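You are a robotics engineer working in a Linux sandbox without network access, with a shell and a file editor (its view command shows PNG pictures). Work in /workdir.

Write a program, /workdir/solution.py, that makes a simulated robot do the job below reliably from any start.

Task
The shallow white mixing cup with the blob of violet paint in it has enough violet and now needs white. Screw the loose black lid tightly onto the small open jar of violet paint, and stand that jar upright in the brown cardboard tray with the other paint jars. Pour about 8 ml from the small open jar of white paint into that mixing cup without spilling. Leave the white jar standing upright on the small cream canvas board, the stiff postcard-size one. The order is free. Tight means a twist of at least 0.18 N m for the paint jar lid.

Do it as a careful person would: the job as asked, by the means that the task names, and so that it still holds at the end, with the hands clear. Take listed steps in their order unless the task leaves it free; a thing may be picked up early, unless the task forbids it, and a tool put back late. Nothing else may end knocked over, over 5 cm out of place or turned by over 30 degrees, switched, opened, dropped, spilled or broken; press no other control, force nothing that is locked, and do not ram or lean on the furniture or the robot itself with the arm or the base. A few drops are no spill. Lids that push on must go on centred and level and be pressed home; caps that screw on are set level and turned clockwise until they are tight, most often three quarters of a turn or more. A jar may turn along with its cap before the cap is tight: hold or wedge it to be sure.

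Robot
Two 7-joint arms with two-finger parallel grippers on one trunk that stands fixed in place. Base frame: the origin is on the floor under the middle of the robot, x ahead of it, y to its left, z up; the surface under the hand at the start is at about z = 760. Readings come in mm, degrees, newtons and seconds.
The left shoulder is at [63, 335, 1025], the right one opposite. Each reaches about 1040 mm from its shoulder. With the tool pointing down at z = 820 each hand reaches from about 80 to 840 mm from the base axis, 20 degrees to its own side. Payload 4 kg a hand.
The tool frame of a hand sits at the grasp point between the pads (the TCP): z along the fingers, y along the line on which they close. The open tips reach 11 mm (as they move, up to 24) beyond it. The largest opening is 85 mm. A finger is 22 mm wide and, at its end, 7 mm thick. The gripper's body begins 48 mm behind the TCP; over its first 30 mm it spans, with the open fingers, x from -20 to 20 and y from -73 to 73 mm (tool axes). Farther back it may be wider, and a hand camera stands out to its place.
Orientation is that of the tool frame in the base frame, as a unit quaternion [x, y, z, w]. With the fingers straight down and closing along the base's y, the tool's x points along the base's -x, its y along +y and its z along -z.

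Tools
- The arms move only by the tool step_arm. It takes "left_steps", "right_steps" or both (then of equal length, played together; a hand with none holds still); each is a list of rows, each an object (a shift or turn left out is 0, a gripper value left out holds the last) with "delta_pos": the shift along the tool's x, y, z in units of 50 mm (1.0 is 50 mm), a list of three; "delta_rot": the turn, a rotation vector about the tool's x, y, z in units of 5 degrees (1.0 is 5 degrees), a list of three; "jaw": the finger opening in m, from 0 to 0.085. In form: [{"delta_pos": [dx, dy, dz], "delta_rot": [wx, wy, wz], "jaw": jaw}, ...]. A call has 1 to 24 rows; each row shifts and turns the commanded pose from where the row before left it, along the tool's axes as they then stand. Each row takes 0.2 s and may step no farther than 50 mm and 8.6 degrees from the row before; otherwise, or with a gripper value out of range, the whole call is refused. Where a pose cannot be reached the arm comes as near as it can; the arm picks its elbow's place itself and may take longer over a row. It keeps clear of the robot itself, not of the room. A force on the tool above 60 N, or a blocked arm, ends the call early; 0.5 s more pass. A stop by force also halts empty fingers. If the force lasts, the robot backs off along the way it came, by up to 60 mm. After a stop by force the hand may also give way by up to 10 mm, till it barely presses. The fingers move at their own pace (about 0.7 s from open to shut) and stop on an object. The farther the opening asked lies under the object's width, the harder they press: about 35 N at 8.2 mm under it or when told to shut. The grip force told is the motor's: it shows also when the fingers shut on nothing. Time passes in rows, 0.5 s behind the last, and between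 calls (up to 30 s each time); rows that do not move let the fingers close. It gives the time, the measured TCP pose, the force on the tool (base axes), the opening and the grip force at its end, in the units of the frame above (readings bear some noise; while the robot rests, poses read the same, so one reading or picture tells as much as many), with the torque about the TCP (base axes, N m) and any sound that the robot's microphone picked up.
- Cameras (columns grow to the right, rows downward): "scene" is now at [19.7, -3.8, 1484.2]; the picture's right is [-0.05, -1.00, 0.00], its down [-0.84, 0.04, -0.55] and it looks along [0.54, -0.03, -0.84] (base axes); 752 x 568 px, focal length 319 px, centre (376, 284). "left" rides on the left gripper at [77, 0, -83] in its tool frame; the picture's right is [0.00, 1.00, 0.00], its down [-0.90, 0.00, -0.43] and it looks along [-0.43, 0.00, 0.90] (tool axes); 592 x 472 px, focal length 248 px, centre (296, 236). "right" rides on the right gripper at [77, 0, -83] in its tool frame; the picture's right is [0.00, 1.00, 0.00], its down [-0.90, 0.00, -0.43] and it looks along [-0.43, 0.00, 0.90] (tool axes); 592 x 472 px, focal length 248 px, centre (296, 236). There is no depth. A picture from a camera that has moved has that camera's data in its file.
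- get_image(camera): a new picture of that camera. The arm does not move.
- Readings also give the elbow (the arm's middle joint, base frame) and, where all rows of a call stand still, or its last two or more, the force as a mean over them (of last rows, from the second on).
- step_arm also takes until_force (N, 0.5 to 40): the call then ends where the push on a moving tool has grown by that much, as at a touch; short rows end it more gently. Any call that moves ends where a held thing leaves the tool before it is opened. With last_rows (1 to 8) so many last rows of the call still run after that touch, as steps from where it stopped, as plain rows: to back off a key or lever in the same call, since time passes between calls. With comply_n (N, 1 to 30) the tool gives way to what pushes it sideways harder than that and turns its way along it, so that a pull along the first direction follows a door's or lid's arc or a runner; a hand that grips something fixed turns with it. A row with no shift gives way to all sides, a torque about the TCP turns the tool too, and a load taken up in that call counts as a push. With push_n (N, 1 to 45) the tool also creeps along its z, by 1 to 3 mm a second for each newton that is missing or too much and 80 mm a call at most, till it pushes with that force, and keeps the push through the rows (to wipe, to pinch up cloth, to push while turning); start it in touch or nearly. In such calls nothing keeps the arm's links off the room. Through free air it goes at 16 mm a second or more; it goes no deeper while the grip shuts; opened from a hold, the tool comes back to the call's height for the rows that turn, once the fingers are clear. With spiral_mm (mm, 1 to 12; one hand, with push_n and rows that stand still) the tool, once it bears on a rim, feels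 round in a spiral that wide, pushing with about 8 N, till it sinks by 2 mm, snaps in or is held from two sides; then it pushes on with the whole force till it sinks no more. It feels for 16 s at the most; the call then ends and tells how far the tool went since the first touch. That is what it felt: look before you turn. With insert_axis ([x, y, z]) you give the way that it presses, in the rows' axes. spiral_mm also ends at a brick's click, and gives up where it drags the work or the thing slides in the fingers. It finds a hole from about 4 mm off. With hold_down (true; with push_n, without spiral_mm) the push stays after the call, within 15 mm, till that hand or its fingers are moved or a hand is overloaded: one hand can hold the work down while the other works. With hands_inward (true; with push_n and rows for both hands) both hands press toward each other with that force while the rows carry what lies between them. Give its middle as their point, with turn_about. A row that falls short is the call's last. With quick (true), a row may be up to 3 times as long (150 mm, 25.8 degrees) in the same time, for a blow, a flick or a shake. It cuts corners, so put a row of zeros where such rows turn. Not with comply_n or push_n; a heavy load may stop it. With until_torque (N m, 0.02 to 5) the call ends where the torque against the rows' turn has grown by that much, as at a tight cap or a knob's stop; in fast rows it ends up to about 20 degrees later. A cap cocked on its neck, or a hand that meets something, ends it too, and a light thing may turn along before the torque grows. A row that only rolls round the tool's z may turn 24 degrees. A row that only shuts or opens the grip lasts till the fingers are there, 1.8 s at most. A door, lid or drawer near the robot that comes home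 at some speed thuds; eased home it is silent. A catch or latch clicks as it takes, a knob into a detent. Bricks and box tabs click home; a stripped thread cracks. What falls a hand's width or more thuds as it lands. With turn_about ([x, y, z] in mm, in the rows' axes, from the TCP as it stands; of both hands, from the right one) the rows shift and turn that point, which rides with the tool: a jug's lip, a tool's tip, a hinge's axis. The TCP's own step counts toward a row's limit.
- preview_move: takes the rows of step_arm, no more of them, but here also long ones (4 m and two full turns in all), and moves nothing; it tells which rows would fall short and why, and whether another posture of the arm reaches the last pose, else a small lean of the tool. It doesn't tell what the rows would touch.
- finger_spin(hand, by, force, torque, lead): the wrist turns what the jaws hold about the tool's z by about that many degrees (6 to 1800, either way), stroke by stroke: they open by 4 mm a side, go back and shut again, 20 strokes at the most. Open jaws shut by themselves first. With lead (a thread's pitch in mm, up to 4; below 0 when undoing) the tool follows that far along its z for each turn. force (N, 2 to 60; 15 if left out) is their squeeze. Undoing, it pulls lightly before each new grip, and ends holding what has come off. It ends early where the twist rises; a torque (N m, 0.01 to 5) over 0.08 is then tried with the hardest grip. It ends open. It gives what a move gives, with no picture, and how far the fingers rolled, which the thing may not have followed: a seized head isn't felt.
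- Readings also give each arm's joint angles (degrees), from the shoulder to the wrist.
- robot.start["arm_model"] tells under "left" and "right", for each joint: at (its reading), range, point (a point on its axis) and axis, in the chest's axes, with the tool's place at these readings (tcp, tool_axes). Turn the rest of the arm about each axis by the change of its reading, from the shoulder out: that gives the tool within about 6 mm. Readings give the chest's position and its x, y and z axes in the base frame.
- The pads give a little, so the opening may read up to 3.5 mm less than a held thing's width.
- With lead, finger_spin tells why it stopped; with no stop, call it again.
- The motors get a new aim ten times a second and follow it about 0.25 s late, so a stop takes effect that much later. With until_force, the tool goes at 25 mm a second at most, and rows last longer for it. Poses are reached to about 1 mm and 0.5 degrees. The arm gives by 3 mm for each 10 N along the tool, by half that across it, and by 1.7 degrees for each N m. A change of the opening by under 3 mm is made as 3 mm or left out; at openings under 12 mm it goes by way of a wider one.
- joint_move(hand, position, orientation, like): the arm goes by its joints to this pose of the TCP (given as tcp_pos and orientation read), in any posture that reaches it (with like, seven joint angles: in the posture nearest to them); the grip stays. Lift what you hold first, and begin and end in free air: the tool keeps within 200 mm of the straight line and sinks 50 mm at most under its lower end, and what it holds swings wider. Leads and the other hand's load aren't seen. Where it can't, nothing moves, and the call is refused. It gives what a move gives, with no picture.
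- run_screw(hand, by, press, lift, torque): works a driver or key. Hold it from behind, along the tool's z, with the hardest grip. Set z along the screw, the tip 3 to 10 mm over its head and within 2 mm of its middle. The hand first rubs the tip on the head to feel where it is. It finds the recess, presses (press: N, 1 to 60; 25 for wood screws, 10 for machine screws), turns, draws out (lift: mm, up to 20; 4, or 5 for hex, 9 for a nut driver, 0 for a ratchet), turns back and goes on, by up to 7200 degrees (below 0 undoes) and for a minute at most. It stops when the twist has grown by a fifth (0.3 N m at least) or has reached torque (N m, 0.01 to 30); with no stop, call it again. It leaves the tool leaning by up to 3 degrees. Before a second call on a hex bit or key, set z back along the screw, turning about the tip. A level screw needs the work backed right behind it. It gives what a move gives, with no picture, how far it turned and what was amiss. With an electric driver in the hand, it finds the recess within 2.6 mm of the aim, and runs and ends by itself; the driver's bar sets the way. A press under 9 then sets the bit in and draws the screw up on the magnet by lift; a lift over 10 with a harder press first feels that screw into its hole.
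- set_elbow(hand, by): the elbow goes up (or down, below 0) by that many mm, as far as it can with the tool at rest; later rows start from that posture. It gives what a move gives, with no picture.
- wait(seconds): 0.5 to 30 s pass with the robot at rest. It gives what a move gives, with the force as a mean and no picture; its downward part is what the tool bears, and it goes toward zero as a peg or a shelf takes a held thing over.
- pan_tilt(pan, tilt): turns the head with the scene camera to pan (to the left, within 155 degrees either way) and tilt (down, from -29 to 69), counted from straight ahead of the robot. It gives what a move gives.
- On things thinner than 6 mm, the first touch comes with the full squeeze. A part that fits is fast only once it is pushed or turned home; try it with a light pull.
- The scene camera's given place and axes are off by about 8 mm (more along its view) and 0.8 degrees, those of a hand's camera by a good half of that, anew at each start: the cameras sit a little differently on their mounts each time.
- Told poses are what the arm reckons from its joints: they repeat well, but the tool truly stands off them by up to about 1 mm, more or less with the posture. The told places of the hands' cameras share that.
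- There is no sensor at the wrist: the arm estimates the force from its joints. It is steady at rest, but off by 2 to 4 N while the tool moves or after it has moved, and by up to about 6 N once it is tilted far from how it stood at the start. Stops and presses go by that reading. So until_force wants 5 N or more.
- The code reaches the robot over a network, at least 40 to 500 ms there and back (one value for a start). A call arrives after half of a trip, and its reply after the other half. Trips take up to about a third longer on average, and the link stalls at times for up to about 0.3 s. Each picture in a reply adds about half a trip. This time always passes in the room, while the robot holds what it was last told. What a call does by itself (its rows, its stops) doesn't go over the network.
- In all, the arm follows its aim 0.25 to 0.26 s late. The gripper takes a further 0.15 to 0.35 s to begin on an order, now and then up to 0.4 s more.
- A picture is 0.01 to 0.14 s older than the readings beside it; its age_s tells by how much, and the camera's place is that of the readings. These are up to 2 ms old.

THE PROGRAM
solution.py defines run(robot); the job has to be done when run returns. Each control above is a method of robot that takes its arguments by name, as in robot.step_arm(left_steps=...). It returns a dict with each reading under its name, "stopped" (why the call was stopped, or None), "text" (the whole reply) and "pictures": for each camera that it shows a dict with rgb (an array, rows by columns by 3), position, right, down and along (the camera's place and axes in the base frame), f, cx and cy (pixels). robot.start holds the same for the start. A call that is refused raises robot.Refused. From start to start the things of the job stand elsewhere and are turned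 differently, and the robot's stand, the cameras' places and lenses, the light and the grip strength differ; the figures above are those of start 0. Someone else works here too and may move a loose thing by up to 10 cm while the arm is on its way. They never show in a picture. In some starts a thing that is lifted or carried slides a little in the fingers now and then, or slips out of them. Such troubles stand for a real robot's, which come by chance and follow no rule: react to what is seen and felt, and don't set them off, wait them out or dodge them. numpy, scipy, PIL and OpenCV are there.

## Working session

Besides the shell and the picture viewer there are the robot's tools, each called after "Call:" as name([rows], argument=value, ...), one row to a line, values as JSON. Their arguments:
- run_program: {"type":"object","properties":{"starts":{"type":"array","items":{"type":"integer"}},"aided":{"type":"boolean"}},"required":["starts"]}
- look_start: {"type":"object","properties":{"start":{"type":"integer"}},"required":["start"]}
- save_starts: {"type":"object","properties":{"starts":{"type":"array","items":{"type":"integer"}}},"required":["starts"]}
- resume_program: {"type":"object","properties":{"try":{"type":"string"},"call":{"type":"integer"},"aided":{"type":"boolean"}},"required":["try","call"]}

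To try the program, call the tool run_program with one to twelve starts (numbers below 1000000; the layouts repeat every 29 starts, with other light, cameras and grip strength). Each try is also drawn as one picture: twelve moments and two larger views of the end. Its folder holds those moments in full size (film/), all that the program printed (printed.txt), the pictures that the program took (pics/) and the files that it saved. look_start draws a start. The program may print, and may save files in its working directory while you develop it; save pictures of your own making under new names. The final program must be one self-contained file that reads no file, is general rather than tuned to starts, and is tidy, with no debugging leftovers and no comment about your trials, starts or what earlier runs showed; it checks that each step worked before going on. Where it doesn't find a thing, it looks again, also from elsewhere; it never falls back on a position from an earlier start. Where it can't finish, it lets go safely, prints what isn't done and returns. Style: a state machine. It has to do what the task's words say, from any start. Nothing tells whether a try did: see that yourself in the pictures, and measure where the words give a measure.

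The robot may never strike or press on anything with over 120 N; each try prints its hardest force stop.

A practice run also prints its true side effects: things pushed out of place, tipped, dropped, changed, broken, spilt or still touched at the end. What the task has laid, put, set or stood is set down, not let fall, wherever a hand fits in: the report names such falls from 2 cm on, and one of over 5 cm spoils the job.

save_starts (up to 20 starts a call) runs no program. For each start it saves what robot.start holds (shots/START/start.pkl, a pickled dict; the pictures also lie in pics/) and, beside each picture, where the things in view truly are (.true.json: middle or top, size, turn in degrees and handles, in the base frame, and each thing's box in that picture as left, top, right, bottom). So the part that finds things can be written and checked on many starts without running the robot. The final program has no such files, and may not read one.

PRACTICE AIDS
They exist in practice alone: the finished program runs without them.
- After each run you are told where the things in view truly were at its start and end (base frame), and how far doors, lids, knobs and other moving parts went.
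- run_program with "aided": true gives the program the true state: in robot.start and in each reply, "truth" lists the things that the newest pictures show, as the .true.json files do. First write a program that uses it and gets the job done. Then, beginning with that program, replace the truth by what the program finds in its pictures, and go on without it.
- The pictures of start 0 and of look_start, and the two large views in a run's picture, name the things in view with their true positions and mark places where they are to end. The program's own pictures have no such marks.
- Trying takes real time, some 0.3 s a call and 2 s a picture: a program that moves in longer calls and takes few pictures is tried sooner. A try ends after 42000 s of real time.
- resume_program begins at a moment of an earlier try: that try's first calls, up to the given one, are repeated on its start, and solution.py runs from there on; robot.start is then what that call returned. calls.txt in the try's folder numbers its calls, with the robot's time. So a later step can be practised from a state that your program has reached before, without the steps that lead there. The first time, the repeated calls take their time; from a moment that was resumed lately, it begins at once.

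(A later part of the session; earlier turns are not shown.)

```bash
cd /workdir && ls && wc -l src/*.py && cat dev/raw.py && ls runs 2>/dev/null | head -30
```

```text
__pycache__
dev
pics
runs
shots
solution.py
src
start0
  107 src/a_head.py
  429 src/b_vision.py
   78 src/c_arm.py
  282 src/d_plan.py
  181 src/e_body.py
  672 src/f_job.py
 1749 total
exec(open('/workdir/dev/off.py').read())
import json
TOLD=(np.array([77,0,-83.]),Rotation.from_matrix(np.column_stack([[0,1,0],[-.902,0,-.431],[-.431,0,.902]])).as_matrix())
def rawpic(run,name):
    p=json.load(open(f'/workdir/runs/{run}/pics/{name}.json')); p['rgb']=cv2.imread(f'/workdir/runs/{run}/pics/{name}.png')[:,:,::-1].copy(); return p
def rawmount(run,hand):
    fs=sorted(os.path.basename(f)[:-4] for f in glob.glob(f'/workdir/runs/{run}/pics/*_{hand}.png'))[:4]
    return calibrate_mount([rawpic(run,f) for f in fs],TOLD)
def rawview(run,name,mount,width=None):
    p=rawpic(run,name); cam=told_camera(p); axes=cam[1]@TOLD[1].T; pose=cam[0]-axes@TOLD[0],axes
    hid=[pose[0]+b@axes.T for b in gripper_blocks(width)] if width else []
    return View(p,(pose[0]+axes@mount[0],axes@mount[1]),hid),pose
003_start0
004_start8
005_start37
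005_start66
005_start8
006_start13
006_start18
006_start2
007_start13
007_start18
007_start2
008_start9
009_start0
009_start18
009_start9
010_start1
010_start10
010_start11
010_start12
010_start14
010_start15
010_start16
010_start3
010_start4
010_start5
010_start6
010_start7
011_start0
011_start13
011_start2
```

```bash
cd /workdir && cat src/a_head.py src/b_vision.py
```

```text
"""Cap the violet paint jar and put it in the tray; pour white paint into the mixing cup.

The right hand holds the violet jar on the table while the left hand screws the lid on.
Whichever hand has the clearer way then stands that jar in the tray. Likewise one hand pours
from the white jar, dip by dip, while its camera measures the pool in the cup, and leaves the
jar on the canvas board. After any setback the table is surveyed afresh.

Lengths are in mm and angles in degrees, but for postures (joint angles, in radians). A pose
is a pair (position, rotation matrix) in the base frame. A stance is (x, y, height over the
table, azimuth, lean): where the foot of the thing in hand is, and how the fingers point.
Most geometry takes whole arrays of these.
"""
from collections import Counter, namedtuple

import cv2
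import numpy as np
from scipy import ndimage
from scipy.optimize import least_squares
from scipy.spatial.transform import Rotation

TABLE = 760.0
UP = np.array([0.0, 0.0, 1.0])
HANDS = ("left", "right")
OTHER = {"left": "right", "right": "left"}
WRIST = 309.5  # from the TCP back to the middle of the wrist
LIMB = 50.0  # radius of the arm

# Round things as stacks of circles (radius, height), boxes as (length, width, height).
JAR = np.array([(15.7, 0), (15.7, 4), (15.7, 9), (15.5, 14), (15.2, 19), (14.5, 24),
                (12.0, 29), (11.5, 34), (11.0, 38)])
LID = np.array([(14.5, 0), (14.3, 5), (13.8, 10)])
CAPPED = np.vstack([JAR[:6], LID + (0, 29.5)])
CUP = np.array([(29.0, 0), (32.0, 10), (36.0, 20), (42.5, 28), (42.5, 30)])
ROUND = {"violet": JAR, "white": JAR, "capped": CAPPED, "lid": LID, "upturned": LID, "cup": CUP}
BOXES = {"tray": (215.0, 110.0, 18.0), "board": (150.0, 100.0, 4.0)}
NAMES = {"violet": "violet jar", "white": "white jar", "capped": "capped violet jar", "lid": "lid",
         "upturned": "upturned lid", "cup": "mixing cup", "tray": "tray", "board": "canvas board"}


class Setback(Exception):
    """A step did not work; the job looks at the table afresh and goes on from there."""


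# ------------------------------------------------------------------------------ geometry

def heading(azimuth):
    """Level unit vectors at these azimuths."""
    a = np.radians(azimuth)
    return np.stack([np.cos(a), np.sin(a), np.zeros_like(a)], -1)


def azimuth_of(vector):
    return np.degrees(np.arctan2(vector[..., 1], vector[..., 0]))


def tool_axes(azimuth, lean):
    """Fingers leaning from straight down toward the azimuth, with the camera on that side."""
    ahead = heading(azimuth)
    lean = np.radians(np.asarray(lean, float))[..., None]
    z = np.sin(lean) * ahead - np.cos(lean) * UP
    x = np.cos(lean) * ahead + np.sin(lean) * UP
    return np.stack([x, np.cross(z, x), z], -1)


def turned(rotvec):
    return Rotation.from_rotvec(rotvec).as_matrix()


def turn_between(first, second):
    """Rotation vector (radians, base axes) that takes one orientation to another."""
    return Rotation.from_matrix(second @ np.swapaxes(first, -1, -2)).as_rotvec()


def at_height(xy, height):
    """Points that lie so high over the table."""
    xy = np.asarray(xy, float)[..., :2]
    return np.concatenate([xy, np.zeros_like(xy[..., :1]) + TABLE + height], -1)


def length(vector):
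    return np.linalg.norm(vector, axis=-1)


def tip_depth(opening):
    """How far the fingertips reach beyond the TCP at this opening."""
    return 24.0 - 57.0 + np.sqrt(57.0 ** 2 - (opening / 2 - 6.0) ** 2)


def disc(diameter):
    size = int(diameter) | 1
    return cv2.getStructuringElement(cv2.MORPH_ELLIPSE, (size, size))


def opened(mask, diameter):
    return cv2.morphologyEx(mask.astype(np.uint8), cv2.MORPH_OPEN, disc(diameter)) > 0


def grown(mask, diameter):
    return cv2.dilate(mask.astype(np.uint8), disc(diameter)) > 0


def grid(low, high, step):
    """Array [i, j] of the points (x_i, y_j) between two corners."""
    axes = [np.arange(a, b + step / 2, step) for a, b in zip(low, high)]
    return np.stack(np.meshgrid(*axes, indexing="ij"), -1)


# -------------------------------------------------------------------------------- vision

# Straight outline edges of the open gripper's one half, in the tool frame.
GRIPPER_EDGES = np.array([
    [(12.2, -71.8, -53.1), (11.7, -73.9, -41.3)], [(7.2, -64.3, -32.9), (7.6, -59.1, -31.3)],
    [(6.8, -55.9, -24.3), (6.9, -55.6, -6.7)], [(10.7, -46.6, 7.3), (10.3, -42.7, 7.7)],
    [(4.6, -42.5, 10.5), (-6.5, -42.5, 10.5)], [(-10.9, -42.5, 2.9), (-10.9, -42.5, -25.2)],
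    [(10.6, -15.4, -48.9), (10.6, -9.2, -48.9)], [(10.5, -8.7, -48.7), (10.6, -3.7, -49.9)]])
TABLE_AREA = ((150.0, -440.0), (1070.0, 480.0))
POOL_DEPTH = 3.5  # height of the widest part of a pool of this thick paint
POOL_ML = 0.0186  # its volume over its squared radius


def pixels(image, uv):
    """Bilinear samples of an image at the points uv; zero outside it."""
    flat = np.clip(np.nan_to_num(uv.reshape(-1, 2), nan=-9), -9, 9999).astype(np.float32)
    count = len(flat)
    sheet = np.resize(flat, (count // 1024 + 1, 1024, 2))
    values = cv2.remap(image, sheet, None, cv2.INTER_LINEAR)
    return values.reshape(-1, *image.shape[2:])[:count].reshape(uv.shape[:-1] + image.shape[2:])


def peaks(strength, offsets):
    """Offset and height of each row's highest peak; the height is 0 if it lies at an end."""
    rows = np.arange(len(strength))
    best = strength.argmax(1)
    k = np.clip(best, 1, len(offsets) - 2)
    before, top, after = strength[rows, k - 1], strength[rows, k], strength[rows, k + 1]
    shift = np.clip(0.5 * (before - after) / np.minimum(before - 2 * top + after, -1e-6), -1, 1)
    return offsets[k] + shift * (offsets[1] - offsets[0]), top * (best == k)


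def told_camera(picture):
    """The camera's pose as the robot tells it; the axes are right, down and along."""
    axes = np.column_stack([picture["right"], picture["down"], picture["along"]])
    return np.array(picture["position"], float), Rotation.from_matrix(axes).as_matrix()


def calibrate_mount(pictures, mount):
    """A hand camera's true pose in the tool frame, from where the open gripper shows."""
    edges = np.concatenate([GRIPPER_EDGES, (GRIPPER_EDGES * (1, -1, 1))[:, ::-1]])
    share = np.linspace(0.08, 0.92, 6)[:, None]
    points = (edges[:, None, 0] * (1 - share) + edges[:, None, 1] * share).reshape(-1, 3)
    greys = [cv2.GaussianBlur(p["rgb"].max(2).astype(np.float32), (0, 0), 0.8) for p in pictures]
    focal, centre = pictures[0]["f"], np.array([pictures[0]["cx"], pictures[0]["cy"]]) - 0.5
    last = np.array(greys[0].shape[::-1]) - 1

    def pose(error):
        return mount[0] + error[:3], turned(np.radians(error[3:])) @ mount[1]

    def project(where, error):
        place, axes = pose(error)
        local = (where - place) @ axes
        return centre + focal * local[..., :2] / local[..., 2:]

    def pictured(uv, margin):
        return np.all((uv > margin) & (uv < last - margin), -1)

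    error = np.zeros(6)
    along = project(edges[:, 1], error) - project(edges[:, 0], error)
    outward = np.repeat(along[:, ::-1] * (1, -1) / length(along)[:, None], len(share), 0)
    shifts = np.mgrid[-12:13, -12:13, -14:15:2].reshape(3, -1).T
    uv = project(points - shifts[:, None], error)
    contrast = 0
    for grey in greys:
        inner, outer = pixels(grey, uv - 2 * outward), pixels(grey, uv + 2 * outward)
        contrast += np.clip((outer - inner) / (outer + inner + 20), -0.1, 0.35)
    error[:3] = shifts[np.where(pictured(uv, 2), contrast, 0.15 * len(greys)).sum(1).argmax()]
    for reach in (4, 3, 2):
        start = project(points, error)
        offsets = np.arange(-reach, reach + 0.1, 0.5)
        line = start[:, None] + outward[:, None] * offsets[:, None]
        step = 0.5 * outward[:, None]
        found = [peaks(pixels(g, line + step) - pixels(g, line - step), offsets) for g in greys]

        def misfit(e):
            moved = ((project(points, e) - start) * outward).sum(1)
            each = [(offset - moved) * (height > 10) * pictured(start, reach + 1)
                    for offset, height in found]
            return np.concatenate(each + [e[3:] * np.sqrt(len(greys))])

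        error = least_squares(misfit, error, loss="cauchy", f_scale=0.4).x
    return pose(error)


class View:
    """A picture with its camera's pose, its colour classes, and the robot masked out."""

    def __init__(self, picture, camera, hidden=()):
        self.place, self.axes = camera
        self.focal = picture["f"]
        self.centre = np.array([picture["cx"], picture["cy"]]) - 0.5
        self.rgb = cv2.GaussianBlur(picture["rgb"].astype(np.float32) / 255, (0, 0), 0.6)
        seen = np.ones(self.rgb.shape[:2], np.uint8)
        for solid in hidden:
            ahead = solid[(solid - self.place) @ self.axes[:, 2] > 5]
            if len(ahead) > 2:
                hull = cv2.convexHull(self.project(ahead).round().astype(np.int32))
                cv2.fillConvexPoly(seen, hull, 0)
        seen = seen > 0
        hue, saturation, value = cv2.split(cv2.cvtColor(self.rgb, cv2.COLOR_RGB2HSV))
        table = (abs(hue - 197) < 16) & (saturation > 0.62) & (value > 0.1)
        self.level = np.median(value[table & seen]) if (table & seen).sum() > 500 else 0.65
        value = value / self.level
        brown = (abs(hue - 40) < 20) & (saturation > 0.27) & (value > 0.12)
        dark = (saturation < 0.42) & (value < 0.52) & ~brown
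        classes = {
            "seen": seen,
            "table": table,
            "bare": table & (saturation > 0.8),
            "pale": (saturation < 0.3) & (value > 0.56),
            "violet": (abs(hue - 258) < 27) & (saturation > 0.35),
            "lilac": (abs(hue - 258) < 27) & (saturation > 0.13),
            "brown": brown,
            "dark": dark,
            "grey": dark | (saturation < 0.25) & (value < 0.8),
        }
        self.mask = {name: (mask & seen).astype(np.float32) for name, mask in classes.items()}
        # Tint, which a shadow leaves as it is, and a little brightness.
        total = self.rgb.sum(2, keepdims=True) + 0.1 * self.level
        self.tone = np.dstack([self.rgb / total, 0.16 * np.log(total)])

    def project(self, points):
        local = (points - self.place) @ self.axes
        return self.centre + self.focal * local[..., :2] / np.maximum(local[..., 2:], 1e-3)

    def sample(self, image, xy, height=0.0):
        """What an image of this view shows at points so high over the table."""
        return pixels(image, self.project(at_height(xy, height)))

    def share(self, colour, xy, height=0.0):
        return self.sample(self.mask[colour], xy, height)

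    def spread(self, height):
        """By how much a level shape at this height looks larger on the table behind it."""
        above = self.place[2] - TABLE
        return above / np.maximum(above - height, 1.0)

    def behind(self, xy, height):
        """The point of the table that a raised point hides."""
        return self.place[:2] + (xy - self.place[:2]) * np.asarray(self.spread(height))[..., None]

    def grain(self, xy):
        """About how many mm of the table a pixel covers there."""
        ray = at_height(xy, 0) - self.place
        return length(ray) / self.focal * np.sqrt(length(ray) / abs(ray[..., 2]))


def round_outline(view, xy, circles, count=36):
    """Outline of an upright round thing as thrown on the table: points and outward normals."""
    centres = view.behind(np.asarray(xy)[..., None, :], circles[:, 1])
    radii = circles[:, 0] * view.spread(circles[:, 1])
    middle = (centres[..., :1, :] + centres[..., -1:, :]) / 2
    rays = heading(np.arange(count) * 360 / count)[:, :2]
    along = np.einsum("...ci,ri->...rc", centres - middle, rays)
    half_chord = (radii ** 2 - ((centres - middle) ** 2).sum(-1))[..., None, :] + along ** 2
    reach = np.where(half_chord > 0, along + np.sqrt(np.maximum(half_chord, 0)), 0)
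    points = middle + reach.max(-1)[..., None] * rays
    normals = points - np.take_along_axis(centres, reach.argmax(-1)[..., None], -2)
    return points, normals / length(normals)[..., None]


def box_outline(view, place, size, count=14):
    """The same for a box at place = (x, y, yaw)."""
    points, normals = [], []
    for side in range(4):
        normal, along = heading(place[2] + 90.0 * np.array([side, side + 1]))[:, :2]
        middle = place[:2] + normal * size[side % 2] / 2
        line = middle + np.outer(np.linspace(-0.44, 0.44, count) * size[1 - side % 2], along)
        faces_camera = (view.place[:2] - middle) @ normal > 0
        points.append(view.behind(line, 0.0 if faces_camera else size[2]))
        normals.append(np.tile(normal, (count, 1)))
    return np.concatenate(points), np.concatenate(normals)


def outline(view, kind, place):
    if kind in BOXES:
        return box_outline(view, place, BOXES[kind])
    return round_outline(view, place, ROUND[kind])


def fit_outline(view, shape, guess, reaches, image=None, least=0.05):
    """The parameters that put the outline shape(parameters) onto the picture's edges."""
    image = view.tone if image is None else image
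    best = np.array(guess, float)
    for reach in reaches:
        start, normals = shape(best)
        grain = view.grain(start.mean(0))
        offsets = np.linspace(-1, 1, 21) * (reach + grain)
        line = start[:, None] + normals[:, None] * offsets[:, None]
        step = 1.2 * grain * normals[:, None]
        change = length(view.sample(image, line + step) - view.sample(image, line - step))
        offset, height = peaks(change * (1 - 0.4 * np.linspace(-1, 1, 21) ** 2), offsets)
        visible = np.minimum(view.share("seen", line + step), view.share("seen", line - step))
        visible = visible.min(1) > 0.99
        weight = visible * (height > least) * np.minimum(height / (3 * least), 1)
        before = best

        def misfit(p):
            moved = ((shape(p)[0] - start) * normals).sum(1)
            return np.r_[(offset - moved) * weight, 0.05 * (p - before)]

        best = least_squares(misfit, best, loss="soft_l1", f_scale=0.5 * grain, diff_step=1e-5).x
    return best


def round_likeness(view, kind, xy):
    """How much this view shows that round thing at the points xy (0 to 1), and its weight."""
    circles = ROUND[kind]
    top = circles[-1, 1]
    points, normals = round_outline(view, xy, circles, 24)
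    gap = 2.0 + 1.2 * view.grain(xy)[:, None, None]
    inner, outer = points - gap * normals, points + gap * normals
    visible = view.share("seen", inner) * view.share("seen", outer) > 0.99

    def around(values):
        return (values * visible).sum(1) / np.maximum(visible.sum(1), 1)

    def patch(colour, radius, height):
        spots = np.concatenate([heading(np.arange(0, 360, 45) + 22 * k)[:, :2] * radius * k / 2
                                for k in (1, 2)])
        where = xy[:, None] + spots
        return (view.share(colour, where, height).sum(1)
                / np.maximum(view.share("seen", where, height).sum(1), 4))

    def ring_share(colour, radius, height):
        ring = xy[:, None] + radius * heading(np.arange(0, 360, 30))[:, :2]
        return view.share(colour, ring, height).mean(1)

    contrast = length(view.sample(view.tone, inner) - view.sample(view.tone, outer))
    edge = around(np.clip(contrast / 0.12, 0, 1))
    if kind == "cup":
        rim = around(view.share("pale", inner) * (1 - view.share("pale", outer)))
        score = (rim + edge) / 2 * np.minimum(patch("violet", 20, 2) / 0.12, 1)
    elif kind == "violet":
        # Glare may turn the paint in the mouth white, all but a ring along the rim.
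        glaring = (patch("lilac", 9, top) + patch("pale", 9, top)).clip(0, 1)
        ringed = np.minimum(ring_share("lilac", 11, top) / 0.8, 1)
        paint = np.maximum(patch("violet", 9, top), 0.9 * glaring * ringed)
        score = paint * (1 - around(view.share("lilac", outer))) * (1 + edge) / 2
    elif kind == "white":
        # On a pale ground, the glass shows only as a grey ring.
        light, pale = view.tone[..., 3], view.share("pale", outer)
        ring = np.minimum(view.sample(light, points), view.sample(light, (points + inner) / 2))
        greyer = (view.sample(light, outer + gap * normals) - ring) * pale
        faint = around(np.clip(np.maximum(contrast / 0.12, greyer / 0.03), 0, 1))
        plain = around(np.maximum(view.share("table", outer), pale))
        body = patch("pale", 8, top / 2) ** 0.5 * (1 - around(view.share("table", inner)))
        rim = np.maximum(edge ** 3, 0.9 * faint ** 3 * around(pale))
        score = patch("pale", 9, top) * body * rim * plain ** 0.5
    elif kind == "upturned":
        inside, outside = (around(np.maximum(view.share("dark", ring), view.share("violet", ring)))
                           for ring in (inner, outer))
        score = patch("violet", 6, 3) * inside * (1 - outside) * edge
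    else:
        # Seen from straight above, a black lid has a sheen all over but for its edge.
        black = patch("grey", 9, top) * np.minimum(ring_share("dark", 12, top - 1) / 0.8, 1)
        score = black * (1 - around(view.share("dark", outer))) * edge
        if kind == "lid":
            score = score * around(view.share("dark", inner)) ** 0.5
    weight = np.clip(visible.mean(1) * 2.5 - 1, 0, 1) * view.share("seen", xy, top)
    return score, weight / view.grain(xy)


def round_candidates(views, kind, cells):
    """Those of the cells where a round thing may stand, and its likeness there."""
    colour = {"white": "pale", "cup": "pale", "lid": "grey", "capped": "grey"}.get(kind, "lilac")
    radius, top = ROUND[kind][-1]
    probes = heading(np.arange(0, 360, 60))[:, :2] * (radius - 6)
    promising, least = np.zeros(len(cells), bool), 0.5 if kind == "violet" else 3.5
    for view in views:
        promising |= view.share(colour, cells[:, None] + probes, top).sum(1) > least
    cells = cells[promising]
    if not len(cells):
        return cells, np.zeros(0)
    scores, weights = np.stack([round_likeness(view, kind, cells) for view in views], 1)
    return cells, (scores * weights).sum(0) / (weights.sum(0) + 0.03)


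def find_round(views, kind, area, step, allowed):
    """The likeliest place of a round thing in the area, and its likeness."""
    cells = grid(*area, step).reshape(-1, 2)
    cells, likeness = round_candidates(views, kind, cells[allowed(cells)])
    return (cells[likeness.argmax()], likeness.max()) if len(cells) else (None, 0.0)


def find_box(views, kind, area, step, allowed):
    """The likeliest (x, y, yaw) of the tray or the board in the area, and its likeness."""
    long, wide, high = BOXES[kind]
    reach = step * np.ceil((np.hypot(long, wide) / 2 + 15) / step)
    cells = grid(np.subtract(area[0], reach), np.add(area[1], reach), step)
    layers = 0
    for view in views:
        if kind == "tray":
            own, fill = view.mask["brown"], view.mask["seen"] - view.mask["table"]
        else:
            rough = cv2.morphologyEx(view.rgb.min(2), cv2.MORPH_GRADIENT, disc(3)) / view.level
            own, fill = view.mask["pale"], view.mask["pale"] * (rough < 0.14)
        image = np.dstack([own, fill, view.mask["table"], view.mask["seen"]])
        layers = layers + view.sample(image, cells, high / 2) / view.grain(cells)[..., None] ** 3
    layers = (layers / (layers[..., 3:] + 1e-3)).astype(np.float32)
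    wanted = allowed(cells) & np.all((cells >= area[0]) & (cells <= area[1]), -1)
    offsets = grid((-reach, -reach), (reach, reach), step)

    def means(region):
        """Shares of its own colour, of its filling and of table in that region round each cell."""
        sums = cv2.filter2D(layers, -1, (region / region.sum()).astype(np.float32))
        return np.moveaxis(sums[..., :3] / np.maximum(sums[..., 3:], 0.3), -1, 0)

    best = (None, 0.0)
    for yaw in np.arange(0.0, 180.0, 6.0):
        u, v = np.moveaxis(offsets @ heading([yaw, yaw + 90])[:, :2].T, -1, 0)
        beyond = np.maximum(abs(u) - long / 2, abs(v) - wide / 2)
        inner, outer = abs(beyond + 9) < 6, abs(beyond - 8) < 5
        rim, about, fill = means(inner), means(outer), means(beyond < -12)[1]
        if kind == "tray":
            score = (rim[0] - about[0]) * fill
        else:
            # A sheet of paper fits three of the board's sides, but never both long ones.
            ends = [means(outer & (sign * v > wide / 2))[0] for sign in (1, -1)]
            score = (rim[0] - about[0]) * (1 - np.maximum(*ends) ** 3) * fill ** 3
        score = score * np.minimum(about[2] / 0.4, 1) * wanted
        if score.max() > best[1]:
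            best = (np.r_[cells.reshape(-1, 2)[score.argmax()], yaw], score.max())
    return best


def box_axes(place):
    """Rows along the length and the width of a box at place = (x, y, yaw)."""
    return heading([place[2], place[2] + 90])[:, :2]


def beyond_edge(kind, place, xy):
    """How far points lie outside a thing's footprint (below zero: inside)."""
    offset = xy[..., :2] - place[:2]
    if kind in ROUND:
        return length(offset) - ROUND[kind][:, 0].max()
    local = abs(offset @ box_axes(place).T)
    local = local - np.array(BOXES[kind][:2]) / 2
    return length(np.maximum(local, 0)) + np.minimum(local.max(-1), 0)


def find(views, kind, known, near=None, within=0.0):
    """Where a thing is, on the whole table or near a point; None if the views don't show it."""
    area = TABLE_AREA if near is None else (near[:2] - within, near[:2] + within)

    def allowed(cells):
        free = np.ones(cells.shape[:-1], bool)
        for other, place in known.items():
            if other not in (kind, "board"):
                free &= beyond_edge(other, place, cells) > 8
        return free

    search = find_box if kind in BOXES else find_round
    place, likeness = search(views, kind, area, 4.0 if near is None else 3.0, allowed)
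    if likeness < (0.4 if kind in BOXES else 0.46):
        return None
    view = max(views, key=lambda v: v.share("seen", outline(v, kind, place)[0]).mean() ** 3
               / v.grain(place[:2]))
    reaches = (7.0, 3.5, 2.0) if kind in (*BOXES, "cup") else (2.5, 2.0)
    return fit_outline(view, lambda p: outline(view, kind, p), place, reaches)


def jars_in_tray(views, tray):
    """Where capped jars stand in the tray, in its own axes."""
    local = grid((-94, -42), (94, 42), 2.0).reshape(-1, 2)
    spots, likeness = round_candidates(views, "capped", tray[:2] + local @ box_axes(tray))
    jars = []
    while likeness.max(initial=0) > 0.25:
        apart = length(spots - spots[likeness.argmax()])
        near = (apart < 8) & (likeness > 0.8 * likeness.max())
        jars.append(np.average(spots[near], 0, likeness[near]))
        likeness = likeness * (apart > 28)
    return (np.reshape(jars, (-1, 2)) - tray[:2]) @ box_axes(tray).T


def arc(view, xy, radius, height, azimuths):
    """Part of a level circle as thrown on the table: points and outward normals."""
    normals = heading(azimuths)[:, :2]
    return view.behind(xy + radius * normals, height), normals


def lid_in_hand(view, foot, axes):
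    """Where the held lid's middle is, from the arc of its lower edge that faces the camera."""
    azimuths = azimuth_of(axes[:, 0]) + np.linspace(-62, 62, 25)
    return fit_outline(view, lambda p: arc(view, p, LID[0, 0], foot[2] - TABLE, azimuths),
                       foot[:2], (6.0, 2.0, 1.0))


def mouth_of_jar(view, guess):
    """Where the middle of the violet jar's mouth is, from the paint inside its rim."""
    green_lack = (view.rgb[..., 2] - view.rgb[..., 1]) / (view.rgb[..., 2] + 0.05 * view.level)
    return fit_outline(view, lambda p: arc(view, p, 10.5, JAR[-1, 1], np.arange(0.0, 360.0, 10.0)),
                       guess, (2.5, 1.0), green_lack[..., None] * (1, 0, 0.0))


def sinking(before, after, kind, grip):
    """How far the held jar has sunk in the fingers between two pairs of view and tool pose."""
    radius, top = ROUND[kind][-1]
    radii = np.arange(6.0, radius + 2.5, 0.75)[:, None, None]
    rings = radii * heading(np.arange(0.0, 360.0, 15.0)) + top * UP
    shifts = grid((-8, 0, -33), (8, 0, 0), 1.0).reshape(-1, 1, 1, 3)

    def edges(view, pose, points):
        points = pose[0] + (grip.foot + points @ tool_axes(0.0, grip.lean)) @ pose[1].T
        steps = np.diff(pixels(np.log(view.rgb.sum(2) + 0.1), view.project(points)), axis=-2)
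        steps = (steps / (abs(steps) + 0.3)).reshape(*steps.shape[:-2], -1)
        return steps / (length(steps)[..., None] + 1e-6)

    match = edges(*after, rings + shifts) @ edges(*before, rings)
    return -shifts.reshape(-1, 3)[match.argmax(), 2] if match.max() > 0.42 else 0.0


def pool_volume(view, cup):
    """How many ml the round pool of white paint on the cup's floor holds."""
    light = np.log(view.rgb[..., 1] + 0.02)
    rays = heading(np.arange(0.0, 360.0, 7.5))[:, :2]
    best = np.r_[cup, 16.0]
    for reach, step in (((20, 20, 9), 1.0), ((1, 1, 1), 0.2)):
        circles = grid(best - reach, best + reach, step).reshape(-1, 1, 3)
        within, inner, outer = (circles[..., :2] + (circles[..., 2:] + beyond) * rays
                                for beyond in (-3.0, -0.8, 0.8))
        drop = view.sample(light, inner, POOL_DEPTH) - view.sample(light, outer, POOL_DEPTH)
        edge = (np.tanh(drop / 0.05) + 0.3 * np.tanh(drop / 0.8)) * (length(outer - cup) < 27)
        score = (edge - 3 * view.share("violet", within, POOL_DEPTH)).mean(1)
        best = circles[(score * circles[:, 0, 2] ** 0.2).argmax(), 0]
    return POOL_ML * best[2] ** 2
```

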